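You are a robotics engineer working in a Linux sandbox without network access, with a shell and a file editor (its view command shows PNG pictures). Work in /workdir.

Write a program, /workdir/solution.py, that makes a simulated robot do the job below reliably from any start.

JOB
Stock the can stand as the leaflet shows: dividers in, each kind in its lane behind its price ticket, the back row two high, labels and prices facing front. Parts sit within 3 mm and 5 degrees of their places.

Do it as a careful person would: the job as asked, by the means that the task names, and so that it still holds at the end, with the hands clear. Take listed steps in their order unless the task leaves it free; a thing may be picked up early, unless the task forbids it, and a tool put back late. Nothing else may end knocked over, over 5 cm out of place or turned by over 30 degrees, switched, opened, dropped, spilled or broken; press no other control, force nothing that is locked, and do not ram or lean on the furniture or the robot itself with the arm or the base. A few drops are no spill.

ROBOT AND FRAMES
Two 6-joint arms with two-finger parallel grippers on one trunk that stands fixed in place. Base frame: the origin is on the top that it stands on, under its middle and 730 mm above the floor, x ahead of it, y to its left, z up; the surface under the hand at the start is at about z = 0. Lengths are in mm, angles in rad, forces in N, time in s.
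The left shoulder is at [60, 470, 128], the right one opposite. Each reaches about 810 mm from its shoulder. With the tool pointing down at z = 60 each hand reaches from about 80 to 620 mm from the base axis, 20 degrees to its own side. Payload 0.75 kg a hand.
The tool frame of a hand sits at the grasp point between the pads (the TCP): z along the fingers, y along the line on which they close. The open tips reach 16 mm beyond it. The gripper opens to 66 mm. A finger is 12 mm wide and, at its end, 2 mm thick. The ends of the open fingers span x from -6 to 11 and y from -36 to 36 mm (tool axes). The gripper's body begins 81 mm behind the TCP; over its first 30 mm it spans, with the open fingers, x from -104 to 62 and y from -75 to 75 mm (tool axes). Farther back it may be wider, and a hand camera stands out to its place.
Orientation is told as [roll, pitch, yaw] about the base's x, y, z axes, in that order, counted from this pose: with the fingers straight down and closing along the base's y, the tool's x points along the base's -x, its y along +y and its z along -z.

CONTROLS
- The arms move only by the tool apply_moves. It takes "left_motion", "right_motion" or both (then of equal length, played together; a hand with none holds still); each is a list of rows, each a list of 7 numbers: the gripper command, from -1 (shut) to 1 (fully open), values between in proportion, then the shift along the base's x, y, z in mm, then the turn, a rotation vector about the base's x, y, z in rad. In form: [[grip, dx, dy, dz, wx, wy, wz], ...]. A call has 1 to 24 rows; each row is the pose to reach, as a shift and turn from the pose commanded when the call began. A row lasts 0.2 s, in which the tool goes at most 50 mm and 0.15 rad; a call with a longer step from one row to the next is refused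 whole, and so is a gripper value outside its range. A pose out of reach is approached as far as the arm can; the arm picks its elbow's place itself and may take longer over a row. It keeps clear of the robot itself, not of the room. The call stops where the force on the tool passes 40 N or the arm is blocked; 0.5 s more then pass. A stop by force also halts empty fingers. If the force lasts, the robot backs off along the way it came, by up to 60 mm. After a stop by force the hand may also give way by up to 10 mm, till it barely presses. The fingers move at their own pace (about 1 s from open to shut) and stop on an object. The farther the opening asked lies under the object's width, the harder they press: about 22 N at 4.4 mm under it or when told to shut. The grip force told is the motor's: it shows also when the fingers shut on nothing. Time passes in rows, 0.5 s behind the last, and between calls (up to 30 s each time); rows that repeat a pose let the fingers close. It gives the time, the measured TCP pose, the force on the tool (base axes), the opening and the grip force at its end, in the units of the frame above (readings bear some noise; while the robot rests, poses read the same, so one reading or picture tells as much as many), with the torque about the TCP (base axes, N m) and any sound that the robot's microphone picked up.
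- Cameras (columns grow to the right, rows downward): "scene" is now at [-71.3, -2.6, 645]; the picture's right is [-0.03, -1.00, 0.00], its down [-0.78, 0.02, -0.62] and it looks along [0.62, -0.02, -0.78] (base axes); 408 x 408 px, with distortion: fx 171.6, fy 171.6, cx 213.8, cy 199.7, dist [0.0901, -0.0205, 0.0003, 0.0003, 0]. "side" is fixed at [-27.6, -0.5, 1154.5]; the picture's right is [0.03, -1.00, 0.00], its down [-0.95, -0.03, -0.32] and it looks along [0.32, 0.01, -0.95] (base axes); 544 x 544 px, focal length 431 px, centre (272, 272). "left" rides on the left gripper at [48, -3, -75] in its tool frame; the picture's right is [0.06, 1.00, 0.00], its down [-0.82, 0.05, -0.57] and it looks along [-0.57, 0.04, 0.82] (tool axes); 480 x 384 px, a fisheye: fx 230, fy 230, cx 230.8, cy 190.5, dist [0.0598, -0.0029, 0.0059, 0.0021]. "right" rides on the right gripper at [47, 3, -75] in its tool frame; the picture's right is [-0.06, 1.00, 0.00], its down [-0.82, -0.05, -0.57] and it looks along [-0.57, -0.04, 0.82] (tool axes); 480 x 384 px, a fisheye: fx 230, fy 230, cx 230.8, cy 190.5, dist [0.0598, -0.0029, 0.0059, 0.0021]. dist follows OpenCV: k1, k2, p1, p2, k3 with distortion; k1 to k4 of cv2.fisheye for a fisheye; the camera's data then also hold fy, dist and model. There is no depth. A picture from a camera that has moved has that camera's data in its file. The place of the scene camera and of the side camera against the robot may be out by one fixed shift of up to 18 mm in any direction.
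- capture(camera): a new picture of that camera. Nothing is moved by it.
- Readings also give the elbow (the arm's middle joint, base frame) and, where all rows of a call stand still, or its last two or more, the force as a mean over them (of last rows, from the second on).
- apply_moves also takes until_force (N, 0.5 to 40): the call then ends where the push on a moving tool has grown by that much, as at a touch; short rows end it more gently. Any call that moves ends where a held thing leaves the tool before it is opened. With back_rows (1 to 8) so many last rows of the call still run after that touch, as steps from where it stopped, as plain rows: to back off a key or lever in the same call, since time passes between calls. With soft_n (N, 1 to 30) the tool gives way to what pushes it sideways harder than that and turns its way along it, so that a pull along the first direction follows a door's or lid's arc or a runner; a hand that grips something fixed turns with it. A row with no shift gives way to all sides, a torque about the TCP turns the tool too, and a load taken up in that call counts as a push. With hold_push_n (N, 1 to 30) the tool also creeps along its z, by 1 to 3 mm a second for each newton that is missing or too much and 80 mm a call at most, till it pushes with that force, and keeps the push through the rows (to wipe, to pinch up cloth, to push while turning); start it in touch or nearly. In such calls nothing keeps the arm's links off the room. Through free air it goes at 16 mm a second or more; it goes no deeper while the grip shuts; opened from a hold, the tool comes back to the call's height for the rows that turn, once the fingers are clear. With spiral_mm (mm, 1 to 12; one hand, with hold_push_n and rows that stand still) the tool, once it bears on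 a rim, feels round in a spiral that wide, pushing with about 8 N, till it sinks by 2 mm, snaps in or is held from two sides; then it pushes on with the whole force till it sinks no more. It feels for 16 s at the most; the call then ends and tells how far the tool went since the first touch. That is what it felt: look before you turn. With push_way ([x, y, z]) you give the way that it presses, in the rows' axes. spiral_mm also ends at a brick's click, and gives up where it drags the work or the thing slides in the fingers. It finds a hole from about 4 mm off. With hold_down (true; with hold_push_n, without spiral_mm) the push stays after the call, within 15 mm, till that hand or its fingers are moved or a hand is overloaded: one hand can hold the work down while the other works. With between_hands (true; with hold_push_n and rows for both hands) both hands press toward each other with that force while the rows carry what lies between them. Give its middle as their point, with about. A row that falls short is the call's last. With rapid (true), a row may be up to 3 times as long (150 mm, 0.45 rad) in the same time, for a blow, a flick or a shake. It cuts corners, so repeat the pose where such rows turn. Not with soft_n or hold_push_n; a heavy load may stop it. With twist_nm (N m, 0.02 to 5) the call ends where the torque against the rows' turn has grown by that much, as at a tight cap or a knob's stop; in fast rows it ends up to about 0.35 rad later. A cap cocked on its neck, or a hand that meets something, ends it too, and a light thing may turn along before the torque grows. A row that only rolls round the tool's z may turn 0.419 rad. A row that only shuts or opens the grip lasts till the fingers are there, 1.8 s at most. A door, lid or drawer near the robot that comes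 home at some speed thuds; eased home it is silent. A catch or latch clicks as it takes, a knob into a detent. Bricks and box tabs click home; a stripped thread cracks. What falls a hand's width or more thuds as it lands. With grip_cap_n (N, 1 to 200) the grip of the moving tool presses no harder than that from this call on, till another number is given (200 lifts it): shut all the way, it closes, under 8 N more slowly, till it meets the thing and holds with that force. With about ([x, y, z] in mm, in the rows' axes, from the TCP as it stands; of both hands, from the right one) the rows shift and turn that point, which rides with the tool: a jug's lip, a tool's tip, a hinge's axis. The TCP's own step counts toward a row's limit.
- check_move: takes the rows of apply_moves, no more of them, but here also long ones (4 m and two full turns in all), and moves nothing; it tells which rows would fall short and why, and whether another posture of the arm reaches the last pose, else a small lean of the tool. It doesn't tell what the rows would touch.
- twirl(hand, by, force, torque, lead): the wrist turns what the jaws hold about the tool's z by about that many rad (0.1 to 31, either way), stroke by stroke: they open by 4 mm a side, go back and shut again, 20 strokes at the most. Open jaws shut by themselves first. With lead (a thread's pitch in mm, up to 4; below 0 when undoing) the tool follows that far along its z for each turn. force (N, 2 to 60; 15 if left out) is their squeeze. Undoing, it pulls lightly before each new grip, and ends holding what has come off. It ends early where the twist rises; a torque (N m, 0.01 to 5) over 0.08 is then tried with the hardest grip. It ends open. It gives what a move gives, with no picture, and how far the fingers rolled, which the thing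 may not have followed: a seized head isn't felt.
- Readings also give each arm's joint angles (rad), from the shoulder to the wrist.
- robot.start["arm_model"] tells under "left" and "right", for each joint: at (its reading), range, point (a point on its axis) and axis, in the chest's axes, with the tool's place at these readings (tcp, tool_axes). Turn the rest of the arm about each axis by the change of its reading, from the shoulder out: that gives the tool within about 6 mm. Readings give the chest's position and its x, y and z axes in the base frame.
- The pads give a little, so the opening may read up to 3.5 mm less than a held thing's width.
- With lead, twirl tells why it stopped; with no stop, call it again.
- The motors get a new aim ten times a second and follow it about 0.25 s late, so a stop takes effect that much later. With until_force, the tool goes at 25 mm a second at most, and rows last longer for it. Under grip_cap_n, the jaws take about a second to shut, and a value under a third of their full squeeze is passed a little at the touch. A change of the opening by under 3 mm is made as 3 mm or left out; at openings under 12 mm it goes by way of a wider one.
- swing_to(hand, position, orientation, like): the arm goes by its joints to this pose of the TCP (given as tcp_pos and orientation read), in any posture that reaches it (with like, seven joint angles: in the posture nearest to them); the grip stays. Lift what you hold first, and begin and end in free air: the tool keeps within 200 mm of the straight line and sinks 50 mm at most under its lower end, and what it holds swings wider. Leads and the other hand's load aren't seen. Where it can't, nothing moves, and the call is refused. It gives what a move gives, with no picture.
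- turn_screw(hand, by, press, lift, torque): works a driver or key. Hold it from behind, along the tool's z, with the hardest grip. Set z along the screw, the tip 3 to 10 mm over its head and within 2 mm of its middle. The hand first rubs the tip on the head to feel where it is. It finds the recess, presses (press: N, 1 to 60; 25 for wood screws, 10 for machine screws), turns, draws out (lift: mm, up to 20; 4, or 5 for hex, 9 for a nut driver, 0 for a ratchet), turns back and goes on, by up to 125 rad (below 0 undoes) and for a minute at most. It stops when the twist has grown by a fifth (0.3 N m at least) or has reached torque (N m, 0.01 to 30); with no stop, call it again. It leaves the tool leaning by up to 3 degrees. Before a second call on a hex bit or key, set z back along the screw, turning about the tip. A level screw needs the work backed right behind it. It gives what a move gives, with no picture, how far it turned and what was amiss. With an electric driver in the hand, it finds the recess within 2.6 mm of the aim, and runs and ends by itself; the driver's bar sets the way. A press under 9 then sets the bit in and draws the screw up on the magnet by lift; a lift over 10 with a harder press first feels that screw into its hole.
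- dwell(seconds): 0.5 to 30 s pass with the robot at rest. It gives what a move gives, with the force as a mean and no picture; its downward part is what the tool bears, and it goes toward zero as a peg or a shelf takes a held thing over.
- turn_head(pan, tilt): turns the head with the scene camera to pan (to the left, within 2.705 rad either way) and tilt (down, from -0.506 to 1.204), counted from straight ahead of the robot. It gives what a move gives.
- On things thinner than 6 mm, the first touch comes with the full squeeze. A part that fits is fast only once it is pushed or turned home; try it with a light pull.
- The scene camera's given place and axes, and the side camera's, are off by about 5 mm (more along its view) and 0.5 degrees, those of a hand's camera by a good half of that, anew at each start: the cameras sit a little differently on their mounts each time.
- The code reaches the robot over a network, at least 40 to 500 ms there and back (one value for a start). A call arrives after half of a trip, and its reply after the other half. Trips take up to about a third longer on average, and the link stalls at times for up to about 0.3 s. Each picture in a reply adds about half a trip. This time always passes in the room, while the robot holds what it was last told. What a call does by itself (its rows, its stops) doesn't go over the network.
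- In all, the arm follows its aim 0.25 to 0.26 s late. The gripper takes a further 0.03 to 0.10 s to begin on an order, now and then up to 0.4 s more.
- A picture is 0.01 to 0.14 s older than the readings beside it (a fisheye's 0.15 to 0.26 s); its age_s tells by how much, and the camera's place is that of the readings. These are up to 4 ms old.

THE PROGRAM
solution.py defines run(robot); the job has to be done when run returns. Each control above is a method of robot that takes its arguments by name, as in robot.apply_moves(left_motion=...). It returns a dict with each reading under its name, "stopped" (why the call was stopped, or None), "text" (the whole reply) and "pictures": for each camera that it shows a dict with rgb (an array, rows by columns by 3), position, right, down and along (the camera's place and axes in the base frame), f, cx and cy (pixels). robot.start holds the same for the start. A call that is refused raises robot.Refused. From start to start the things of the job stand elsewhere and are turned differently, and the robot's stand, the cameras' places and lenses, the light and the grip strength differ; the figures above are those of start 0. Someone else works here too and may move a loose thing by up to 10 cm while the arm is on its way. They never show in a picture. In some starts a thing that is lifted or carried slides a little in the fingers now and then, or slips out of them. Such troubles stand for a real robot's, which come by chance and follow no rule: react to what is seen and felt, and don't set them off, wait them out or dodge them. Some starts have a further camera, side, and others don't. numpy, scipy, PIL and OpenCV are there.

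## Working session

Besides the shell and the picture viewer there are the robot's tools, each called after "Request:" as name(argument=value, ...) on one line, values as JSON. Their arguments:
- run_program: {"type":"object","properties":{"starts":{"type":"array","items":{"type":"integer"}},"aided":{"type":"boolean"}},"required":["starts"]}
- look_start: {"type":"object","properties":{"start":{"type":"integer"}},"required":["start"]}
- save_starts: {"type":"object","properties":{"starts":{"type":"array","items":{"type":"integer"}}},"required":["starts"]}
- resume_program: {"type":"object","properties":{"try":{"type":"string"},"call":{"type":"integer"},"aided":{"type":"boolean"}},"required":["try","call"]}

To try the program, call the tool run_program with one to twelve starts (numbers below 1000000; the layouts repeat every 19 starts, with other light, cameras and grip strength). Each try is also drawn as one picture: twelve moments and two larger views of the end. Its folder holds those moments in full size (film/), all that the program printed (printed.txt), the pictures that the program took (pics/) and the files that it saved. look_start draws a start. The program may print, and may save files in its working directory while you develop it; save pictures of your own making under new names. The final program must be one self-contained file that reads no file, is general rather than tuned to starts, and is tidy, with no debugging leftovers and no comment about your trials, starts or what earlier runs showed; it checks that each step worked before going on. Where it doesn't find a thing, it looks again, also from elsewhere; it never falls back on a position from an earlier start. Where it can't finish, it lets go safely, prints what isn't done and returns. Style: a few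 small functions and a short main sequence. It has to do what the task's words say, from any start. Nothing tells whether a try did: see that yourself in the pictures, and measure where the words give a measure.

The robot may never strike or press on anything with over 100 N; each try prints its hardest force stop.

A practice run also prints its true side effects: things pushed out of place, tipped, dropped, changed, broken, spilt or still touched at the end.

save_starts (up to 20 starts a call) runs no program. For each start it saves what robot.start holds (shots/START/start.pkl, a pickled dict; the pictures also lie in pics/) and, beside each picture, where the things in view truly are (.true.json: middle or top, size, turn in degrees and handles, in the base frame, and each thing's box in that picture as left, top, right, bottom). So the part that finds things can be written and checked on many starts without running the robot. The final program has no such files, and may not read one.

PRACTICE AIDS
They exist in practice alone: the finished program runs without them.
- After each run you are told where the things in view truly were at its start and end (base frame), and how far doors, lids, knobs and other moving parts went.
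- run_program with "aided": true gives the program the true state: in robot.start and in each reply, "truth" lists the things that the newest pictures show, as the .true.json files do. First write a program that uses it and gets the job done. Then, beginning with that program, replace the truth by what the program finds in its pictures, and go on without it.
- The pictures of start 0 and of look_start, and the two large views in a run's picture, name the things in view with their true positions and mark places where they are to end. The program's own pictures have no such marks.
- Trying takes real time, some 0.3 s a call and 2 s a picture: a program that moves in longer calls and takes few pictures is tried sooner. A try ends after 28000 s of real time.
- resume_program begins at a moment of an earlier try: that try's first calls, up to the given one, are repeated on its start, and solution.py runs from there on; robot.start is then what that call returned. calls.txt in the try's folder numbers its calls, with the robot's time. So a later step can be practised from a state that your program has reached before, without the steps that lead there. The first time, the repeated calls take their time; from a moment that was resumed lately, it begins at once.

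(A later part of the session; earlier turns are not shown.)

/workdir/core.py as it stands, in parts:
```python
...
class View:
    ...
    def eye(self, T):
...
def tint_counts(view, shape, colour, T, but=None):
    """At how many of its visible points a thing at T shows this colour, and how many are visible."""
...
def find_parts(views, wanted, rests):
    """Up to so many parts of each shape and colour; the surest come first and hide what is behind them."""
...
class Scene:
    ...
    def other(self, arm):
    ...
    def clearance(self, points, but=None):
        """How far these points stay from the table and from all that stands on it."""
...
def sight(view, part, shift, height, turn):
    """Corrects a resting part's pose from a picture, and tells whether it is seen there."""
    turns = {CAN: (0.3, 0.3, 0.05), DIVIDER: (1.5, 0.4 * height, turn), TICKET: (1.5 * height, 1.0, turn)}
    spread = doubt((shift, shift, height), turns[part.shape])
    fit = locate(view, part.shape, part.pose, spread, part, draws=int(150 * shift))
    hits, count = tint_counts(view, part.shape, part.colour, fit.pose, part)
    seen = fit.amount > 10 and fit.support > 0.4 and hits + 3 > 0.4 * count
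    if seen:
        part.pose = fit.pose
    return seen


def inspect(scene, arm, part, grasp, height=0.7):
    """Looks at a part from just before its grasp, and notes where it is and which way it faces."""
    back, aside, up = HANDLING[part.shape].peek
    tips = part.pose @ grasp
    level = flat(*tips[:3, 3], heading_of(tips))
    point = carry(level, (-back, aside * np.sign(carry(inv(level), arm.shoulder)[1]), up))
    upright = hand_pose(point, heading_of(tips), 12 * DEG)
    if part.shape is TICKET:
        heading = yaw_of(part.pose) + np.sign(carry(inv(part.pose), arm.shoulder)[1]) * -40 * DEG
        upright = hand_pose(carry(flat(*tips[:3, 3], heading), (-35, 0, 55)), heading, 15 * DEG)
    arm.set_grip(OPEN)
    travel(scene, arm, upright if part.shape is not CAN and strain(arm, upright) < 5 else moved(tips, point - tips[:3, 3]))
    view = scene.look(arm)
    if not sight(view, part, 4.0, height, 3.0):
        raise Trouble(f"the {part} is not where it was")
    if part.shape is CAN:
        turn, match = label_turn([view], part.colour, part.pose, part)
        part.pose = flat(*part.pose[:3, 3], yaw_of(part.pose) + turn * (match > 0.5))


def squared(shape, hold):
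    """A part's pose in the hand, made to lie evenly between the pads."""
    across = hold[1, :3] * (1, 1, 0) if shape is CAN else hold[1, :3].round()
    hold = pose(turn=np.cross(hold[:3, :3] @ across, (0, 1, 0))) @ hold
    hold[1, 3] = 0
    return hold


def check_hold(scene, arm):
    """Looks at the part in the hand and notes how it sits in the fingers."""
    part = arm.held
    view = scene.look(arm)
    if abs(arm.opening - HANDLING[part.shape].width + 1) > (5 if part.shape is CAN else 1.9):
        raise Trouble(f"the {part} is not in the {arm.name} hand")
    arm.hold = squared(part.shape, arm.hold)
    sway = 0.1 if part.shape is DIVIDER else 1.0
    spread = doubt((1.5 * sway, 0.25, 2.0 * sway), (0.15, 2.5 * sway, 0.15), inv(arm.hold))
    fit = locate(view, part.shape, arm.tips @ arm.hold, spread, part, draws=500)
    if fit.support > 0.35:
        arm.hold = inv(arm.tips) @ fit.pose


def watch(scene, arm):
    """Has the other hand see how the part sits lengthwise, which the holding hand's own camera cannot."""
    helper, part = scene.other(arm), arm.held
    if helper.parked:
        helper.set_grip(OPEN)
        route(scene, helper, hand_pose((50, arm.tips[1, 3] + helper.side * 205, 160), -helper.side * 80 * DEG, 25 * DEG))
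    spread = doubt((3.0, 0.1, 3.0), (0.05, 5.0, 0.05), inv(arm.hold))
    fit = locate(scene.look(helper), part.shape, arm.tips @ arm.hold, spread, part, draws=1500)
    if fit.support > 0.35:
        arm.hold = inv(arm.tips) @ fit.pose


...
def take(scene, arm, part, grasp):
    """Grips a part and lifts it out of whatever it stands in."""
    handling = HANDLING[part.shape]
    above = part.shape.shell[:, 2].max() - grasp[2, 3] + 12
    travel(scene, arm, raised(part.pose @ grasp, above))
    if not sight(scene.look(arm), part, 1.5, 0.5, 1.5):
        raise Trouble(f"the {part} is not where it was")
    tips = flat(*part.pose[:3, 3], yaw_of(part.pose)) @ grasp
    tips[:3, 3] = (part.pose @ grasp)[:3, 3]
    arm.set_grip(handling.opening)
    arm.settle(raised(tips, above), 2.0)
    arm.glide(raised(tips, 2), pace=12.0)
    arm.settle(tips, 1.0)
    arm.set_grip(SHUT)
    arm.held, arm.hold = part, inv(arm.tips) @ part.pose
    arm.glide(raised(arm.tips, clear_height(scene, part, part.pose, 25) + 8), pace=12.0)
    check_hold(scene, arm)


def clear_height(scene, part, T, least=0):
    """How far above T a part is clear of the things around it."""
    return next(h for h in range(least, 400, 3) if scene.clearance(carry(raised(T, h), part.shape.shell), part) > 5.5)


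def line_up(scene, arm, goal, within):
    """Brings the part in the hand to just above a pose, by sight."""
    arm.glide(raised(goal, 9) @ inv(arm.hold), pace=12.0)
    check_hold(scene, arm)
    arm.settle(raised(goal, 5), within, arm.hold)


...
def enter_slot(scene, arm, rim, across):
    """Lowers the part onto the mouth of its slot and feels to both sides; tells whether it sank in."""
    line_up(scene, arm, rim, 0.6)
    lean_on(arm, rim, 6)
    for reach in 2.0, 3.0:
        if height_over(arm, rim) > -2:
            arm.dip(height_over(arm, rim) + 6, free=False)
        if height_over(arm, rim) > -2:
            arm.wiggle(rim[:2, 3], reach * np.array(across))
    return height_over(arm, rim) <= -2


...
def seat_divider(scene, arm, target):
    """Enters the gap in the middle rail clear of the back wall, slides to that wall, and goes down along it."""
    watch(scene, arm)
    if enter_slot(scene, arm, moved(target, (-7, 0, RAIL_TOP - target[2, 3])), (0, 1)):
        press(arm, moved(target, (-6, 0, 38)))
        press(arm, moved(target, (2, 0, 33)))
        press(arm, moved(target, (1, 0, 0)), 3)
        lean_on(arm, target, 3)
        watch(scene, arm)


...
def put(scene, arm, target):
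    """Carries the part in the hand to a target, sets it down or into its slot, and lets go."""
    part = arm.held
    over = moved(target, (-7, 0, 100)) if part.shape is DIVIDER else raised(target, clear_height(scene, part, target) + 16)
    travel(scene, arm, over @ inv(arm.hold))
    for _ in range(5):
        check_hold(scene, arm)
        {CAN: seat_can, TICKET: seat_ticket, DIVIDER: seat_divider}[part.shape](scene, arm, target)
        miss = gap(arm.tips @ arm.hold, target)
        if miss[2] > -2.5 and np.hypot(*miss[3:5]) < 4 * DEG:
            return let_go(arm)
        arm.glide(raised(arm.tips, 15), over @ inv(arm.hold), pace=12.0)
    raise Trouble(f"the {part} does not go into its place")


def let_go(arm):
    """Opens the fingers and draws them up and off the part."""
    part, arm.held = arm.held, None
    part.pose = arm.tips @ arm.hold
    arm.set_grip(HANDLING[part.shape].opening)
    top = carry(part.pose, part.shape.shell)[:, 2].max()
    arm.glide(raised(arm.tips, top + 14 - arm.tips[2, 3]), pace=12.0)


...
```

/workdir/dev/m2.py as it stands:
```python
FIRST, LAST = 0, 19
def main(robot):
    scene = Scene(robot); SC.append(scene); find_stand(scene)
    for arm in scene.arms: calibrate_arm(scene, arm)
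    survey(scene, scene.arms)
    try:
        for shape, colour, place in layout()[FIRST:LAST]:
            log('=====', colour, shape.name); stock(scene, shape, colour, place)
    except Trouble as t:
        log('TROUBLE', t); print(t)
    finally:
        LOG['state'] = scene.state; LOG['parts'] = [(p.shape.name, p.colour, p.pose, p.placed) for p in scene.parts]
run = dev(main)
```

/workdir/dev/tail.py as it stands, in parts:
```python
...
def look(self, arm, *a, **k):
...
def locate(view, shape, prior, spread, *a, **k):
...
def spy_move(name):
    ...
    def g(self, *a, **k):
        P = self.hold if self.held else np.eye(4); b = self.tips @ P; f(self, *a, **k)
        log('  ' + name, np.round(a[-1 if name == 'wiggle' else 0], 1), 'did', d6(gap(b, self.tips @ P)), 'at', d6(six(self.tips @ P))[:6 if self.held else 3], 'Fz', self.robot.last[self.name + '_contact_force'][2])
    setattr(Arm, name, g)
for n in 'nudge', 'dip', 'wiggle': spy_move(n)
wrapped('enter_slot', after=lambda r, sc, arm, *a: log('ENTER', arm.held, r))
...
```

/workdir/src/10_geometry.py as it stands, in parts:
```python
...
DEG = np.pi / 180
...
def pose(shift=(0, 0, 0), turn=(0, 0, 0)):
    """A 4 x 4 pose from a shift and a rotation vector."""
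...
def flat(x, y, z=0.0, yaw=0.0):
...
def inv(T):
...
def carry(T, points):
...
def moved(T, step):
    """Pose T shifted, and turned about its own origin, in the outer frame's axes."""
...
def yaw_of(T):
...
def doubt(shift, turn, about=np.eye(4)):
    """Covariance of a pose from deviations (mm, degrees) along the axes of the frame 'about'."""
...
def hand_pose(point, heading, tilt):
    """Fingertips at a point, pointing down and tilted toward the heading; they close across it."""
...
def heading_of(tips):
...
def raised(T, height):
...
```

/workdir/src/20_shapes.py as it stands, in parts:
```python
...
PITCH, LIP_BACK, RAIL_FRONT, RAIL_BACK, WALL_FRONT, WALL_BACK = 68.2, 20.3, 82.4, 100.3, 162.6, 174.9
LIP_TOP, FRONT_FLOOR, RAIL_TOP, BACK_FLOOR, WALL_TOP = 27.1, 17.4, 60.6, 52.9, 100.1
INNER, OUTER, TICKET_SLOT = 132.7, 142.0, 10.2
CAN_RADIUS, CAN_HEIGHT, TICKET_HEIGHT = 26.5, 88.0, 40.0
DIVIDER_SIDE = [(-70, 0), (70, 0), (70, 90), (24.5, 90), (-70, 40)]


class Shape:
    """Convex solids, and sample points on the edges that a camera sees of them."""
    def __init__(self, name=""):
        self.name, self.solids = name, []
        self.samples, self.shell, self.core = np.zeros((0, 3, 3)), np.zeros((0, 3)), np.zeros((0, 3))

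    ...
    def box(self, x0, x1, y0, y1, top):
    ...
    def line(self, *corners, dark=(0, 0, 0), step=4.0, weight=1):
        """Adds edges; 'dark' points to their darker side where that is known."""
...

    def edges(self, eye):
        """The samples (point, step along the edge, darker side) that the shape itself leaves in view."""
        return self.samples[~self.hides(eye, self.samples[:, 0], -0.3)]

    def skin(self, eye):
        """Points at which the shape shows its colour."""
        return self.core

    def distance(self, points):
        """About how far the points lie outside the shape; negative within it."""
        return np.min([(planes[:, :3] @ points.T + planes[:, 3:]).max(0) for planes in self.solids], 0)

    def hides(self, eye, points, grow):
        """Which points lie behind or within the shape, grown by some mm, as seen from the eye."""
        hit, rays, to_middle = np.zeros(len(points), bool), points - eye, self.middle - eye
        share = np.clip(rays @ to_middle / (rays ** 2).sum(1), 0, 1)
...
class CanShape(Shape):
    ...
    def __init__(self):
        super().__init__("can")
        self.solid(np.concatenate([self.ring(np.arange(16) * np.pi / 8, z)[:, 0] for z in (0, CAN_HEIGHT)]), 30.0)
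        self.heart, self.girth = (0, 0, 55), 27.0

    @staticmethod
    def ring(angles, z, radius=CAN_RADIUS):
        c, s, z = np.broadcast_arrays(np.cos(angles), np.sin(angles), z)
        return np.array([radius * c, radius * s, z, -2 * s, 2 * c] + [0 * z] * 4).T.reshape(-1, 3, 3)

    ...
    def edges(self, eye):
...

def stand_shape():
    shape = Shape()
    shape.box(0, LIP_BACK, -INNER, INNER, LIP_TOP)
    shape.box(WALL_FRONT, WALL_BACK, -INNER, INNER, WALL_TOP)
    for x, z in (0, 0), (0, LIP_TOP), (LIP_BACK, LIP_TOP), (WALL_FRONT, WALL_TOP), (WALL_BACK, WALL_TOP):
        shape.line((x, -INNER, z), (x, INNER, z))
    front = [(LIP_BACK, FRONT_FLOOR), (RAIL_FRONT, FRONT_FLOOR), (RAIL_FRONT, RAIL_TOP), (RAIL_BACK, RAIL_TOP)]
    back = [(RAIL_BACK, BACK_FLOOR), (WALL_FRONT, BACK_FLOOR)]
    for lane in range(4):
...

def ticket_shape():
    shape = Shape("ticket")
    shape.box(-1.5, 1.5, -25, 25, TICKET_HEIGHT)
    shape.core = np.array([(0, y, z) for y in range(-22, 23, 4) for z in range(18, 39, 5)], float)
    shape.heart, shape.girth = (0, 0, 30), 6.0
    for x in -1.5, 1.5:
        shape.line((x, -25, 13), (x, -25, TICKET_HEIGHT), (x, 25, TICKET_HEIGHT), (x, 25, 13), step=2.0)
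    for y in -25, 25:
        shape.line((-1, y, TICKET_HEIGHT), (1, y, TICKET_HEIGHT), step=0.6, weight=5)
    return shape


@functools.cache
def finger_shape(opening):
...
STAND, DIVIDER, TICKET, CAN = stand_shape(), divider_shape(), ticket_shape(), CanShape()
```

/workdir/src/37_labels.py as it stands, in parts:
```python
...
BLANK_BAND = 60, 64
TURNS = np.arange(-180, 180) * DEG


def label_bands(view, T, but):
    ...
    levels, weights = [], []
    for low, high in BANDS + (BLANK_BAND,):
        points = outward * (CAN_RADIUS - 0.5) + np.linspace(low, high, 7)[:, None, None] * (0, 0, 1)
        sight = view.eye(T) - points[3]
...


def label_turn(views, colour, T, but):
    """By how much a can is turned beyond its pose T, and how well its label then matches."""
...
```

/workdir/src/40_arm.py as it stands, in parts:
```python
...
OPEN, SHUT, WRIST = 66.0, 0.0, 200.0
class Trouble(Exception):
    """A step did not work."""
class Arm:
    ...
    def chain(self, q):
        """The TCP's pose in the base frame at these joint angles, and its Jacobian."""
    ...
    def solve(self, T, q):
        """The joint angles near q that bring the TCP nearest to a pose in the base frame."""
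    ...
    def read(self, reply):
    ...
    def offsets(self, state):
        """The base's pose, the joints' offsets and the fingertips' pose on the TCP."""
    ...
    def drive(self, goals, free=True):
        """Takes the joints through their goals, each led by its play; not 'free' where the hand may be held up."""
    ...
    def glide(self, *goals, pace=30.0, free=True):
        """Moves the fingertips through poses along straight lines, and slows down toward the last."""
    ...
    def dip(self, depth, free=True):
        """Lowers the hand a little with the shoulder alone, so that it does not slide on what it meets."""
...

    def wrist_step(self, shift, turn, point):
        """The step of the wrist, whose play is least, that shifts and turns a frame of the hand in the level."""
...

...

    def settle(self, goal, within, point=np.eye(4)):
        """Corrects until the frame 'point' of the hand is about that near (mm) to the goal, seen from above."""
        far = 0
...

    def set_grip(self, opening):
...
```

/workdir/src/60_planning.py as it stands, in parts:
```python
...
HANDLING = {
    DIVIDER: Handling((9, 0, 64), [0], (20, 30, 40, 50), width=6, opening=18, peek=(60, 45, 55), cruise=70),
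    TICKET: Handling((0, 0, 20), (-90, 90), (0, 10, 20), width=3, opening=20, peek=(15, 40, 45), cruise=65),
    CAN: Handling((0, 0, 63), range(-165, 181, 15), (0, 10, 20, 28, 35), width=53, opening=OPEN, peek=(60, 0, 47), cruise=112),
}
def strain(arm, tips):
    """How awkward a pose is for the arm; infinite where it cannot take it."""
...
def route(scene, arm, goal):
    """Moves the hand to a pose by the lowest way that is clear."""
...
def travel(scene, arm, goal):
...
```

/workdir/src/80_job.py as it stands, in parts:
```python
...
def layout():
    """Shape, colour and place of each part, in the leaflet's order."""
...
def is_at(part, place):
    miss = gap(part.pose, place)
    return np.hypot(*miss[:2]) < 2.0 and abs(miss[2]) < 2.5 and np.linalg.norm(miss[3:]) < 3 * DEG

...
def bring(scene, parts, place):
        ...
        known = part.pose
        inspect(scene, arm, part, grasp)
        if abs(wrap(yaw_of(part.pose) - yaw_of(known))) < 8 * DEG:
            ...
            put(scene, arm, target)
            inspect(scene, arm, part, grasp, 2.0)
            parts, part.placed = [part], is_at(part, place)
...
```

```bash
cd /workdir
python3 - <<'E'
import re
def sub(path, old, new, count=1):
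    s=open(path).read(); assert old in s, (path, old[:60]); open(path,'w').write(s.replace(old,new,count))
p='src/20_shapes.py'
s=open(p).read()
a=s.index("    def edges(self, eye):\n        facing"); b=s.index("def stand_shape")
s=s[:a]+'''    def edges(self, eye):
        facing = np.arctan2(eye[1], eye[0])
        half = np.arccos(min(1.0, CAN_RADIUS / np.hypot(eye[0], eye[1])))
        turns = np.linspace(-np.pi, np.pi, 80, endpoint=False)
        front = np.abs(turns) < half - 0.15
        parts = [self.ring(facing + turns[front], z) for z in (LABEL_LOW, LABEL_HIGH)]
        rim = np.abs(turns) > half if eye[2] > CAN_HEIGHT else front
        parts.append(self.ring(facing + turns[rim], CAN_HEIGHT - 0.5, CAN_RADIUS))
        for side in (-half, half) if half > 0.3 else ():
            parts.append(self.ring(facing + side, np.arange(7, 80, 3.0)))
            parts[-1][:, 1] = (0, 0, 3)
        return np.concatenate(parts)


'''+s[b:]
s=s.replace("def ring(angles, z, radius=CAN_RADIUS):","def ring(angles, z, radius=LABEL_RADIUS):")
s=s.replace("self.ring(np.arange(16) * np.pi / 8, z)[:, 0] for z in (0, CAN_HEIGHT)]), 30.0)","self.ring(TURNS[::24], z, CAN_RADIUS)[:, 0] for z in (0, CAN_HEIGHT)]), 30.0)")
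s=s.replace("CAN_RADIUS, CAN_HEIGHT, TICKET_HEIGHT = 26.5, 88.0, 40.0\n","CAN_RADIUS, CAN_HEIGHT, TICKET_HEIGHT = 26.5, 88.0, 40.0\nLABEL_RADIUS, LABEL_LOW, LABEL_HIGH = 26.1, 4.1, 83.6\nTURNS = np.arange(-180, 180) * DEG\n")
s=s.replace('''        self.name, self.solids = name, []
''','''        self.name, self.solids, self.lifted = name, [], self
''')
a=s.index("def ticket_shape"); b=s.index("@functools.cache")
s=s[:a]+'''def ticket_shape(hidden=13):
    """A ticket whose foot is hidden in a slot; 'lifted' is the same without that."""
    shape = Shape("ticket")
    shape.box(-1.5, 1.5, -25, 25, TICKET_HEIGHT)
    shape.core = np.array([(0, y, z) for y in range(-22, 23, 4) for z in range(18, 39, 5)], float)
    shape.heart, shape.girth = (0, 0, 30), 6.0
    for x in -1.5, 1.5:
        shape.line((x, -25, hidden), (x, -25, TICKET_HEIGHT), (x, 25, TICKET_HEIGHT), (x, 25, hidden), step=2.0)
    for y, z in itertools.product((-25, 25), [TICKET_HEIGHT] if hidden else [0, TICKET_HEIGHT]):
        shape.line((-1, y, z), (1, y, z), step=0.6, weight=5 if hidden else 12)
    if hidden:
        shape.lifted = ticket_shape(0)
    return shape


'''+s[b:]
open(p,'w').write(s)
sub('src/37_labels.py',"TURNS = np.arange(-180, 180) * DEG\n","")
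sub('src/37_labels.py',"(CAN_RADIUS - 0.5)","LABEL_RADIUS")

p='src/40_arm.py'
s=open(p).read()
a=s.index("    def wrist_step"); b=s.index("    def settle")
s=s[:a]+'''    def fine_step(self, point, shift, turn=0.0, depth=0.0):
        """The joint step that shifts and turns a frame of the hand with the wrist, and lowers it with the shoulder."""
        base, joints, _ = self.offsets(self.state)
        tcp, jacobian = self.chain(self.q + joints)
        flow, axes = jacobian[:3].T @ base[:3, :3].T, jacobian[3:].T @ base[:3, :3].T
        flow = flow + np.cross(axes, (self.tips @ point - base @ tcp)[:3, 3])
        level, shoulder = np.vstack([flow[:, :2].T, axes[:, 2]]), -depth / flow[1, 2]
        return np.array([0, shoulder, 0, *np.linalg.solve(level[:, 3:], [*shift, turn] - shoulder * level[:, 1])])

    def nudge(self, shift, turn, point):
        self.drive([self.q + self.fine_step(point, shift, turn)])

    def feel(self, middle, sway, depth):
        """Sways the part in the hand slowly to both sides of a point while lowering it."""
        onward = self.fine_step(self.hold, middle - (self.tips @ self.hold)[:2, 3], depth=depth)
        aside = self.fine_step(self.hold, sway)
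        aside *= 1 if aside @ onward > 0 else -1
        shares = np.interp(range(1, 23), (0, 6, 17, 22), (0, 1, -1, 0))
        self.drive([self.q + min(1, (i + 1) / 11) * onward + share * aside for i, share in enumerate(shares)])

'''+s[b:]
open(p,'w').write(s)

p='src/60_planning.py'
sub(p,"width=53, opening=OPEN,","width=53, opening=62,")
E
cat > src/70_skills.py <<'E'


# ---------------------------------------------------------------- looking at parts

def in_stand(T):
    return -5 < T[0, 3] < WALL_BACK and abs(T[1, 3]) < OUTER


def survey(scene, arms, height=200):
    """Looks over the table with these hands and notes all parts there that are not in the stand."""
    views = []
    for arm in arms:
        arm.set_grip(OPEN)
        for ahead, y in (130, 220), (220, 220), (310, 230), (370, 390), (280, 400), (190, 400):
            travel(scene, arm, hand_pose((arm.shoulder[0] + ahead, arm.side * y, height), 0, 0))
            views.append(scene.look(arm))
    scene.parts = [part for part in scene.parts if in_stand(part.pose) or all(part.pose[1, 3] * arm.side < -100 for arm in arms)]
    for view in views:
        view.around = [thing for thing in view.around if thing[0] is STAND or thing[0] in scene.parts]
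    wanted = collections.Counter((shape, colour) for shape, colour, _ in layout())
    wanted.subtract((part.shape, part.colour) for part in scene.parts)
    for part in find_parts(views, wanted, standing):
        scene.parts.append(part)
        if part.shape is CAN:
            part.pose = part.pose @ flat(0, 0, 0, label_turn(views, part.colour, part.pose, part)[0])


def leeway(part, shift):
    """How a resting part may lie off its noted pose; a slot of the stand leaves it only its own plane."""
    if part.shape is CAN:
        return doubt((shift, shift, 0.3 if in_stand(part.pose) else 1.0), (0.1, 0.1, 0.05))
    if in_stand(part.pose):
        return doubt((0.4, 0.8, 3), (5, 0.7, 0.4)) if part.shape is TICKET else doubt((0.8, 0.4, 3), (0.4, 1.5, 0.2))
    return doubt((shift, shift, 0.6), (1.2, 0.6, shift) if part.shape is DIVIDER else (0.8, 1.0, shift))


def sight(view, part, shift):
    """Corrects a resting part's pose from a picture, and tells whether it is seen there."""
    fit = locate(view, part.shape, part.pose, leeway(part, shift), part, draws=int(150 * shift))
    hits, count = tint_counts(view, part.shape, part.colour, fit.pose, part)
    seen = fit.amount > 10 and fit.support > 0.36 and hits + 3 > 0.4 * count
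    if seen:
        part.pose = fit.pose
    return seen


def inspect(scene, arm, part, grasp):
    """Looks at a part from just before its grasp, and notes where it is and which way it faces."""
    back, aside, up = HANDLING[part.shape].peek
    tips = part.pose @ grasp
    level = flat(*tips[:3, 3], heading_of(tips))
    point = carry(level, (-back, aside * np.sign(carry(inv(level), arm.shoulder)[1]), up))
    upright = hand_pose(point, heading_of(tips), 12 * DEG)
    if part.shape is TICKET:
        heading = yaw_of(part.pose) + np.sign(carry(inv(part.pose), arm.shoulder)[1]) * -40 * DEG
        upright = hand_pose(carry(flat(*tips[:3, 3], heading), (-35, 0, 55)), heading, 15 * DEG)
    arm.set_grip(OPEN)
    travel(scene, arm, upright if part.shape is not CAN and strain(arm, upright) < 5 else moved(tips, point - tips[:3, 3]))
    view = scene.look(arm)
    if not sight(view, part, 4.0):
        raise Trouble(f"the {part} is not where it was")
    if part.shape is CAN:
        turn, match = label_turn([view], part.colour, part.pose, part)
        part.pose = flat(*part.pose[:3, 3], yaw_of(part.pose) + turn * (match > 0.5))


def squared(shape, hold):
    """A part's pose in the hand, made to lie evenly between the pads."""
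    across = hold[1, :3] * (1, 1, 0) if shape is CAN else hold[1, :3].round()
    hold = pose(turn=np.cross(hold[:3, :3] @ across, (0, 1, 0))) @ hold
    hold[1, 3] = 0
    return hold


def check_hold(scene, arm):
    """Looks at the part in the hand and notes how it sits in the fingers."""
    part = arm.held
    view = scene.look(arm)
    if abs(arm.opening - HANDLING[part.shape].width + 1) > (5 if part.shape is CAN else 1.9):
        raise Trouble(f"the {part} is not in the {arm.name} hand")
    arm.hold = squared(part.shape, arm.hold)
    sway = 0.1 if part.shape is DIVIDER else 1.0
    spread = doubt((1.5 * sway, 0.25, 2.0 * sway), (0.15, 2.5 * sway, 0.15), inv(arm.hold))
    fit = locate(view, part.shape.lifted, arm.tips @ arm.hold, spread, part, draws=500)
    if fit.support > 0.35:
        arm.hold = inv(arm.tips) @ fit.pose


def watch(scene, arm):
    """Has the other hand see how the part sits lengthwise, which the holding hand's own camera cannot."""
    helper, part = scene.other(arm), arm.held
    if helper.parked:
        helper.set_grip(OPEN)
        route(scene, helper, hand_pose((50, arm.tips[1, 3] + helper.side * 205, 160), -helper.side * 80 * DEG, 25 * DEG))
    spread = doubt((3.0, 0.1, 3.0), (0.05, 5.0, 0.05), inv(arm.hold))
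    fit = locate(scene.look(helper), part.shape, arm.tips @ arm.hold, spread, part, draws=1500)
    if fit.support > 0.35:
        arm.hold = inv(arm.tips) @ fit.pose


# ---------------------------------------------------------------- taking and putting

def take(scene, arm, part, grasp):
    """Grips a part and lifts it out of whatever it stands in."""
    handling = HANDLING[part.shape]
    above = part.shape.shell[:, 2].max() - grasp[2, 3] + 12
    travel(scene, arm, raised(part.pose @ grasp, above))
    if not sight(scene.look(arm), part, 1.5):
        raise Trouble(f"the {part} is not where it was")
    tips = flat(*part.pose[:3, 3], yaw_of(part.pose)) @ grasp
    tips[:3, 3] = (part.pose @ grasp)[:3, 3]
    arm.set_grip(handling.opening)
    arm.settle(raised(tips, above), 2.0)
    arm.glide(tips, pace=12.0)
    arm.settle(tips, 1.2)
    arm.set_grip(SHUT)
    arm.held, arm.hold = part, inv(arm.tips) @ part.pose
    arm.glide(raised(arm.tips, clear_height(scene, part, part.pose, 25) + 8), pace=12.0)
    check_hold(scene, arm)


def clear_height(scene, part, T, least=0):
    """How far above T a part is clear of the things around it."""
    return next(h for h in range(least, 400, 3) if scene.clearance(carry(raised(T, h), part.shape.shell), part) > 5.5)


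def line_up(scene, arm, goal, within):
    """Brings the part in the hand to just above a pose, by sight."""
    arm.glide(raised(goal, 7) @ inv(arm.hold), pace=12.0)
    check_hold(scene, arm)
    arm.settle(raised(goal, 6.5), within, arm.hold)


def height_over(arm, T):
    return (arm.tips @ arm.hold - T)[2, 3]


def press(arm, *goals):
    """Moves the part in the hand through poses, as far as it goes."""
    arm.glide(*[goal @ inv(arm.hold) for goal in goals], pace=6.0, free=False)


def enter_slot(scene, arm, rim, across):
    """Lowers the part onto the mouth of its slot and feels to both sides; tells whether it sank in."""
    line_up(scene, arm, rim, 1.0)
    arm.dip(max(2.5, height_over(arm, rim) - 1))
    aim = height_over(arm, rim)
    for reach in 1.5, 1.5, 2.2, 3.0, 3.5:
        depth = np.clip(4.5 - (height_over(arm, rim) - aim), 0, 3.5)
        arm.feel(rim[:2, 3], reach * np.array(across), depth)
        aim -= depth
        if height_over(arm, rim) < -3.2:
            return True
    return False


def seat_ticket(scene, arm, target):
    """Enters the slot with the nearer corner first, slides that to the slot's end, and rights the ticket going down."""
    near = np.sign(arm.shoulder[1])
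    corner = pose((0, 25 * near, 0))
    tipped = target @ corner @ pose(turn=(-8 * DEG * near, 0, 0)) @ inv(corner)
    rim = LIP_TOP - target[2, 3]
    if enter_slot(scene, arm, moved(tipped, (0, -3 * near, rim)), (1, 0)):
        press(arm, moved(tipped, (0, 1.5 * near, rim - 6)))
        press(arm, moved(target, (0, 1.5 * near, rim - 7)), raised(target, -2))


def seat_divider(scene, arm, target):
    """Enters the gap in the middle rail clear of the back wall, slides to that wall, and goes down along it."""
    watch(scene, arm)
    if enter_slot(scene, arm, moved(target, (-7, 0, RAIL_TOP - target[2, 3])), (0, 1)):
        for x, z in (-6, 38), (2, 33), (1, -4):
            press(arm, moved(target, (x, 0, z)))


def seat_can(scene, arm, target):
    over = raised(target, clear_height(scene, arm.held, target))
    arm.glide(over @ inv(arm.hold), pace=12.0)
    arm.settle(over, 1.5, arm.hold)
    line_up(scene, arm, target, 0.9)
    for _ in range(2):
        if height_over(arm, target) > 1.2:
            arm.dip(height_over(arm, target) + 3)


def put(scene, arm, target):
    """Carries the part in the hand to a target, sets it down or into its slot, and lets go."""
    part = arm.held
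    over = moved(target, (-7, 0, 100)) if part.shape is DIVIDER else raised(target, clear_height(scene, part, target) + 16)
    travel(scene, arm, over @ inv(arm.hold))
    for _ in range(5):
        check_hold(scene, arm)
        {CAN: seat_can, TICKET: seat_ticket, DIVIDER: seat_divider}[part.shape](scene, arm, target)
        if height_over(arm, target) < (3 if part.shape is CAN else 7):
            return let_go(arm, target)
        arm.glide(raised(arm.tips, 15), over @ inv(arm.hold), pace=12.0)
    raise Trouble(f"the {part} does not go into its place")


def let_go(arm, target):
    """Opens the fingers and draws them up and off the part."""
    part, arm.held, T = arm.held, None, arm.tips @ arm.hold
    part.pose = flat(*T[:2, 3], target[2, 3], yaw_of(T)) if part.shape is CAN else target
    arm.set_grip(HANDLING[part.shape].opening)
    top = carry(part.pose, part.shape.shell)[:, 2].max()
    arm.glide(raised(arm.tips, top + 14 - arm.tips[2, 3]), pace=12.0)
E
python3 - <<'E'
def sub(path, old, new, count=1):
    s=open(path).read(); assert old in s, (path, old[:60]); open(path,'w').write(s.replace(old,new,count))
sub('/workdir/src/80_job.py',"inspect(scene, arm, part, grasp, 2.0)","inspect(scene, arm, part, grasp)")
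sub('/workdir/src/80_job.py',"    return np.hypot(*miss[:2]) < 2.0 and abs(miss[2]) < 2.5 and np.linalg.norm(miss[3:]) < 3 * DEG","    return np.hypot(*miss[:2]) < 2.0 and abs(miss[2]) < 2.2 and np.linalg.norm(miss[3:]) < 3.2 * DEG")
sub('/workdir/dev/tail.py',"np.round(a[-1 if name == 'wiggle' else 0], 1)","np.round(np.r_[a[1], a[2]] if name == 'feel' else a[0], 1)")
sub('/workdir/dev/tail.py',"'nudge', 'dip', 'wiggle'","'nudge', 'dip', 'feel'")
E
grep -n "lifted" src/*.py; ./build.sh dev/m2.py && echo ok
```

```text
src/20_shapes.py:17:        self.name, self.solids, self.lifted = name, [], self
src/20_shapes.py:146:    """A ticket whose foot is hidden in a slot; 'lifted' is the same without that."""
src/20_shapes.py:156:        shape.lifted = ticket_shape(0)
src/70_skills.py:84:    fit = locate(view, part.shape.lifted, arm.tips @ arm.hold, spread, part, draws=500)
ok
```

Request:
run_program(starts=[0,1,14,7,4,10], aided=true)

```text
start 0: the program ran to its end; ended at 286 s after 145 calls; force stops 0; side effects: cs divider is still touched; cs divider does not stay where it was left; picture: runs/016_start0/film.png
truly, at the start (base frame, mm): divider middle [401.0, 224.0, 52.0], turned -102.0 degrees; divider middle [396.0, 197.0, 52.0], turned -102.0 degrees; divider middle [390.0, 169.0, 52.0], turned -102.0 degrees; blue price ticket middle [357.0, -237.0, 27.0], turned -107.0 degrees; yellow price ticket middle [280.0, -214.0, 27.0], turned -107.0 degrees; red price ticket middle [395.0, -248.0, 27.0], turned -107.0 degrees; green price ticket middle [318.0, -225.0, 27.0], turned -107.0 degrees; herring can middle [222.0, 390.0, 48.0], turned -57.0 degrees; pineapple can middle [353.0, -453.0, 48.0], turned -62.0 degrees; tomato paste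 can middle [304.0, 306.0, 48.0], turned -89.0 degrees; baked beans can middle [435.0, -462.0, 48.0], turned -120.0 degrees; herring can middle [387.0, 305.0, 48.0], turned -140.0 degrees; pineapple can middle [527.0, -389.0, 48.0], turned -109.0 degrees; tomato paste can middle [305.0, 389.0, 48.0], turned -101.0 degrees; baked beans can middle [518.0, -471.0, 48.0], turned -146.0 degrees; herring can middle [388.0, 388.0, 48.0], turned -140.0 degrees
truly, at the end (base frame, mm): divider middle [384.0, -32.0, 124.0], turned -89.0 degrees; divider middle [396.0, 199.0, 52.0], turned -102.0 degrees; divider middle [388.0, -98.0, 53.0], turned -90.0 degrees; blue price ticket middle [357.0, -237.0, 27.0], turned -107.0 degrees; yellow price ticket middle [280.0, -214.0, 27.0], turned -107.0 degrees; red price ticket middle [395.0, -248.0, 27.0], turned -107.0 degrees; green price ticket middle [318.0, -225.0, 27.0], turned -107.0 degrees; herring can middle [222.0, 390.0, 48.0], turned -57.0 degrees; pineapple can middle [353.0, -453.0, 48.0], turned -62.0 degrees; tomato paste can middle [304.0, 306.0, 48.0], turned -89.0 degrees; baked beans can middle [435.0, -462.0, 48.0], turned -120.0 degrees; herring can middle [387.0, 305.0, 48.0], turned -140.0 degrees; pineapple can middle [527.0, -389.0, 48.0], turned -109.0 degrees; tomato paste can middle [305.0, 389.0, 48.0], turned -101.0 degrees; baked beans can middle [518.0, -471.0, 48.0], turned -146.0 degrees; herring can middle [388.0, 388.0, 48.0], turned -140.0 degrees
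the left hand does not get to where it is sent
the left hand does not get to where it is sent

start 1: the program ran to its end; ended at 262 s after 117 calls; force stops 0; side effects: none; picture: runs/016_start1/film.png
truly, at the start (base frame, mm): divider middle [371.0, 228.0, 52.0], turned -79.0 degrees; divider middle [377.0, 201.0, 52.0], turned -79.0 degrees; divider middle [382.0, 173.0, 52.0], turned -79.0 degrees; blue price ticket middle [284.0, -231.0, 27.0], turned -102.0 degrees; yellow price ticket middle [206.0, -214.0, 27.0], turned -102.0 degrees; red price ticket middle [323.0, -239.0, 27.0], turned -102.0 degrees; green price ticket middle [245.0, -223.0, 27.0], turned -102.0 degrees; herring can middle [249.0, 425.0, 48.0], turned -63.0 degrees; pineapple can middle [241.0, -489.0, 48.0], turned -50.0 degrees; tomato paste can middle [322.0, 333.0, 48.0], turned -95.0 degrees; baked beans can middle [323.0, -480.0, 48.0], turned -107.0 degrees; herring can middle [405.0, 324.0, 48.0], turned -145.0 degrees; pineapple can middle [396.0, -388.0, 48.0], turned -96.0 degrees; tomato paste can middle [331.0, 416.0, 48.0], turned -106.0 degrees; baked beans can middle [406.0, -470.0, 48.0], turned -133.0 degrees; herring can middle [414.0, 406.0, 48.0], turned -146.0 degrees
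truly, at the end (base frame, mm): divider middle [388.0, -98.0, 53.0], turned -90.0 degrees; divider middle [371.0, 202.0, 52.0], turned -79.0 degrees; divider middle [381.0, 176.0, 52.0], turned -79.0 degrees; blue price ticket middle [284.0, -231.0, 27.0], turned -102.0 degrees; yellow price ticket middle [206.0, -214.0, 27.0], turned -102.0 degrees; red price ticket middle [323.0, -239.0, 27.0], turned -102.0 degrees; green price ticket middle [245.0, -223.0, 27.0], turned -102.0 degrees; herring can middle [249.0, 425.0, 48.0], turned -63.0 degrees; pineapple can middle [241.0, -489.0, 48.0], turned -50.0 degrees; tomato paste can middle [322.0, 333.0, 48.0], turned -95.0 degrees; baked beans can middle [323.0, -480.0, 48.0], turned -107.0 degrees; herring can middle [405.0, 324.0, 48.0], turned -145.0 degrees; pineapple can middle [396.0, -388.0, 48.0], turned -96.0 degrees; tomato paste can middle [331.0, 416.0, 48.0], turned -106.0 degrees; baked beans can middle [406.0, -470.0, 48.0], turned -133.0 degrees; herring can middle [414.0, 406.0, 48.0], turned -146.0 degrees
the left arm was stopped: stopped in row 5 (left hand): the held thing left the tool; the commanded pose is now the measured one
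the left arm was stopped: stopped in row 5 (left hand): the held thing left the tool; the commanded pose is now the measured one

start 14: the program ran to its end; ended at 924 s after 505 calls; force stops 0; side effects: none; picture: runs/016_start14/film.png
truly, at the start (base frame, mm): divider middle [351.0, 214.0, 52.0], turned -86.0 degrees; divider middle [354.0, 186.0, 52.0], turned -86.0 degrees; divider middle [356.0, 158.0, 52.0], turned -86.0 degrees; blue price ticket middle [393.0, -260.0, 27.0], turned -108.0 degrees; yellow price ticket middle [317.0, -236.0, 27.0], turned -108.0 degrees; red price ticket middle [432.0, -273.0, 27.0], turned -108.0 degrees; green price ticket middle [355.0, -248.0, 27.0], turned -108.0 degrees; herring can middle [247.0, 422.0, 48.0], turned -60.0 degrees; pineapple can middle [273.0, -455.0, 48.0], turned -56.0 degrees; tomato paste can middle [325.0, 335.0, 48.0], turned -92.0 degrees; baked beans can middle [356.0, -454.0, 48.0], turned -113.0 degrees; herring can middle [408.0, 330.0, 48.0], turned -142.0 degrees; pineapple can middle [438.0, -371.0, 48.0], turned -103.0 degrees; tomato paste can middle [330.0, 418.0, 48.0], turned -103.0 degrees; baked beans can middle [439.0, -454.0, 48.0], turned -140.0 degrees; herring can middle [413.0, 413.0, 48.0], turned -143.0 degrees
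truly, at the end (base frame, mm): divider middle [388.0, -30.0, 53.0], turned -90.0 degrees; divider middle [388.0, -98.0, 53.0], turned -90.0 degrees; divider middle [388.0, 38.0, 53.0], turned -90.0 degrees; blue price ticket middle [307.0, 72.0, 34.0], turned -90.0 degrees; yellow price ticket middle [307.0, 3.0, 34.0], turned -90.0 degrees; red price ticket middle [307.0, -65.0, 34.0], turned -90.0 degrees; green price ticket middle [306.0, -133.0, 34.0], turned -90.0 degrees; herring can middle [247.0, 422.0, 48.0], turned -60.0 degrees; pineapple can middle [273.0, -455.0, 48.0], turned -56.0 degrees; tomato paste can middle [325.0, 335.0, 48.0], turned -92.0 degrees; baked beans can middle [356.0, -454.0, 48.0], turned -113.0 degrees; herring can middle [410.0, 332.0, 48.0], turned -144.0 degrees; pineapple can middle [438.0, -371.0, 48.0], turned -103.0 degrees; tomato paste can middle [330.0, 418.0, 48.0], turned -103.0 degrees; baked beans can middle [439.0, -454.0, 48.0], turned -140.0 degrees; herring can middle [413.0, 413.0, 48.0], turned -143.0 degrees
the left arm was stopped: stopped in row 4 (left hand): the held thing left the tool; the commanded pose is now the measured one
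the left arm was stopped: stopped in row 4 (left hand): the held thing left the tool; the commanded pose is now the measured one

start 7: the program ran to its end; ended at 521 s after 281 calls; force stops 0; side effects: cs ticket herring is still touched; picture: runs/016_start7/film.png
truly, at the start (base frame, mm): divider middle [383.0, 159.0, 52.0], turned -85.0 degrees; divider middle [385.0, 131.0, 52.0], turned -85.0 degrees; divider middle [388.0, 103.0, 52.0], turned -85.0 degrees; blue price ticket middle [302.0, -333.0, 27.0], turned -91.0 degrees; yellow price ticket middle [222.0, -332.0, 27.0], turned -91.0 degrees; red price ticket middle [342.0, -334.0, 27.0], turned -91.0 degrees; green price ticket middle [262.0, -333.0, 27.0], turned -91.0 degrees; herring can middle [269.0, 358.0, 48.0], turned -51.0 degrees; pineapple can middle [255.0, -505.0, 48.0], turned -56.0 degrees; tomato paste can middle [359.0, 282.0, 48.0], turned -83.0 degrees; baked beans can middle [338.0, -505.0, 48.0], turned -113.0 degrees; herring can middle [442.0, 290.0, 48.0], turned -134.0 degrees; pineapple can middle [420.0, -421.0, 48.0], turned -102.0 degrees; tomato paste can middle [352.0, 365.0, 48.0], turned -95.0 degrees; baked beans can middle [421.0, -504.0, 48.0], turned -140.0 degrees; herring can middle [434.0, 373.0, 48.0], turned -134.0 degrees
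truly, at the end (base frame, mm): divider middle [388.0, -148.0, 53.0], turned -90.0 degrees; divider middle [388.0, -80.0, 53.0], turned -90.0 degrees; divider middle [388.0, -12.0, 53.0], turned -90.0 degrees; blue price ticket middle [308.0, 23.0, 93.0], turned -90.0 degrees; yellow price ticket middle [221.0, -332.0, 27.0], turned -91.0 degrees; red price ticket middle [341.0, -334.0, 27.0], turned -91.0 degrees; green price ticket middle [261.0, -333.0, 27.0], turned -91.0 degrees; herring can middle [269.0, 358.0, 48.0], turned -51.0 degrees; pineapple can middle [255.0, -505.0, 48.0], turned -56.0 degrees; tomato paste can middle [359.0, 282.0, 48.0], turned -83.0 degrees; baked beans can middle [338.0, -505.0, 48.0], turned -113.0 degrees; herring can middle [442.0, 290.0, 48.0], turned -134.0 degrees; pineapple can middle [420.0, -421.0, 48.0], turned -102.0 degrees; tomato paste can middle [352.0, 365.0, 48.0], turned -95.0 degrees; baked beans can middle [421.0, -504.0, 48.0], turned -140.0 degrees; herring can middle [434.0, 373.0, 48.0], turned -134.0 degrees
the blue ticket does not go into its place
the blue ticket does not go into its place

start 4: the program ran to its end; ended at 769 s after 397 calls; force stops 0; side effects: none; picture: runs/016_start4/film.png
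truly, at the start (base frame, mm): divider middle [396.0, 179.0, 52.0], turned -95.0 degrees; divider middle [393.0, 151.0, 52.0], turned -95.0 degrees; divider middle [391.0, 123.0, 52.0], turned -95.0 degrees; blue price ticket middle [284.0, -292.0, 27.0], turned -93.0 degrees; yellow price ticket middle [204.0, -288.0, 27.0], turned -93.0 degrees; red price ticket middle [324.0, -294.0, 27.0], turned -93.0 degrees; green price ticket middle [244.0, -290.0, 27.0], turned -93.0 degrees; herring can middle [243.0, 390.0, 48.0], turned -73.0 degrees; pineapple can middle [421.0, -495.0, 48.0], turned -59.0 degrees; tomato paste can middle [299.0, 287.0, 48.0], turned -105.0 degrees; baked beans can middle [504.0, -500.0, 48.0], turned -117.0 degrees; herring can middle [378.0, 264.0, 48.0], turned -156.0 degrees; pineapple can middle [592.0, -421.0, 48.0], turned -106.0 degrees; tomato paste can middle [322.0, 367.0, 48.0], turned -117.0 degrees; baked beans can middle [587.0, -504.0, 48.0], turned -143.0 degrees; herring can middle [402.0, 343.0, 48.0], turned -156.0 degrees
truly, at the end (base frame, mm): divider middle [388.0, -148.0, 53.0], turned -90.0 degrees; divider middle [388.0, -79.0, 53.0], turned -90.0 degrees; divider middle [388.0, -12.0, 53.0], turned -90.0 degrees; blue price ticket middle [306.0, 21.0, 34.0], turned -90.0 degrees; yellow price ticket middle [306.0, -46.0, 34.0], turned -90.0 degrees; red price ticket middle [306.0, -115.0, 34.0], turned -90.0 degrees; green price ticket middle [237.0, -291.0, 27.0], turned -93.0 degrees; herring can middle [243.0, 390.0, 48.0], turned -73.0 degrees; pineapple can middle [421.0, -495.0, 48.0], turned -59.0 degrees; tomato paste can middle [299.0, 287.0, 48.0], turned -105.0 degrees; baked beans can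 middle [504.0, -500.0, 48.0], turned -117.0 degrees; herring can middle [378.0, 264.0, 48.0], turned -156.0 degrees; pineapple can middle [592.0, -421.0, 48.0], turned -106.0 degrees; tomato paste can middle [322.0, 367.0, 48.0], turned -117.0 degrees; baked beans can middle [587.0, -504.0, 48.0], turned -143.0 degrees; herring can middle [402.0, 343.0, 48.0], turned -156.0 degrees
the yellow ticket is not where it was
no red ticket was found
the red ticket is not where it was
the red ticket is not where it was
the red ticket is not where it was

start 10: the program ran to its end; ended at 361 s after 216 calls; force stops 0; side effects: none; picture: runs/016_start10/film.png
truly, at the start (base frame, mm): divider middle [319.0, 126.0, 52.0], turned -75.0 degrees; divider middle [326.0, 99.0, 52.0], turned -75.0 degrees; divider middle [334.0, 72.0, 52.0], turned -75.0 degrees; blue price ticket middle [262.0, -306.0, 27.0], turned -113.0 degrees; yellow price ticket middle [188.0, -274.0, 27.0], turned -113.0 degrees; red price ticket middle [299.0, -322.0, 27.0], turned -113.0 degrees; green price ticket middle [225.0, -290.0, 27.0], turned -113.0 degrees; herring can middle [248.0, 324.0, 48.0], turned -52.0 degrees; pineapple can middle [290.0, -549.0, 48.0], turned -50.0 degrees; tomato paste can middle [337.0, 248.0, 48.0], turned -84.0 degrees; baked beans can middle [372.0, -540.0, 48.0], turned -107.0 degrees; herring can middle [420.0, 255.0, 48.0], turned -134.0 degrees; pineapple can middle [445.0, -448.0, 48.0], turned -96.0 degrees; tomato paste can middle [331.0, 331.0, 48.0], turned -95.0 degrees; baked beans can middle [455.0, -530.0, 48.0], turned -133.0 degrees; herring can middle [413.0, 337.0, 48.0], turned -135.0 degrees
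truly, at the end (base frame, mm): divider middle [386.0, -62.0, 53.0], turned -90.0 degrees; divider middle [388.0, -130.0, 53.0], turned -90.0 degrees; divider middle [388.0, -198.0, 53.0], turned -90.0 degrees; blue price ticket middle [306.0, -29.0, 34.0], turned -90.0 degrees; yellow price ticket middle [186.0, -274.0, 27.0], turned -113.0 degrees; red price ticket middle [297.0, -321.0, 27.0], turned -113.0 degrees; green price ticket middle [224.0, -290.0, 27.0], turned -113.0 degrees; herring can middle [248.0, 324.0, 48.0], turned -52.0 degrees; pineapple can middle [290.0, -549.0, 48.0], turned -50.0 degrees; tomato paste can middle [337.0, 248.0, 48.0], turned -84.0 degrees; baked beans can middle [372.0, -540.0, 48.0], turned -107.0 degrees; herring can middle [420.0, 255.0, 48.0], turned -134.0 degrees; pineapple can middle [445.0, -448.0, 48.0], turned -96.0 degrees; tomato paste can middle [331.0, 331.0, 48.0], turned -95.0 degrees; baked beans can middle [455.0, -530.0, 48.0], turned -133.0 degrees; herring can middle [413.0, 337.0, 48.0], turned -135.0 degrees
no yellow ticket was found
no yellow ticket was found
no yellow ticket was found
no yellow ticket was found
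```

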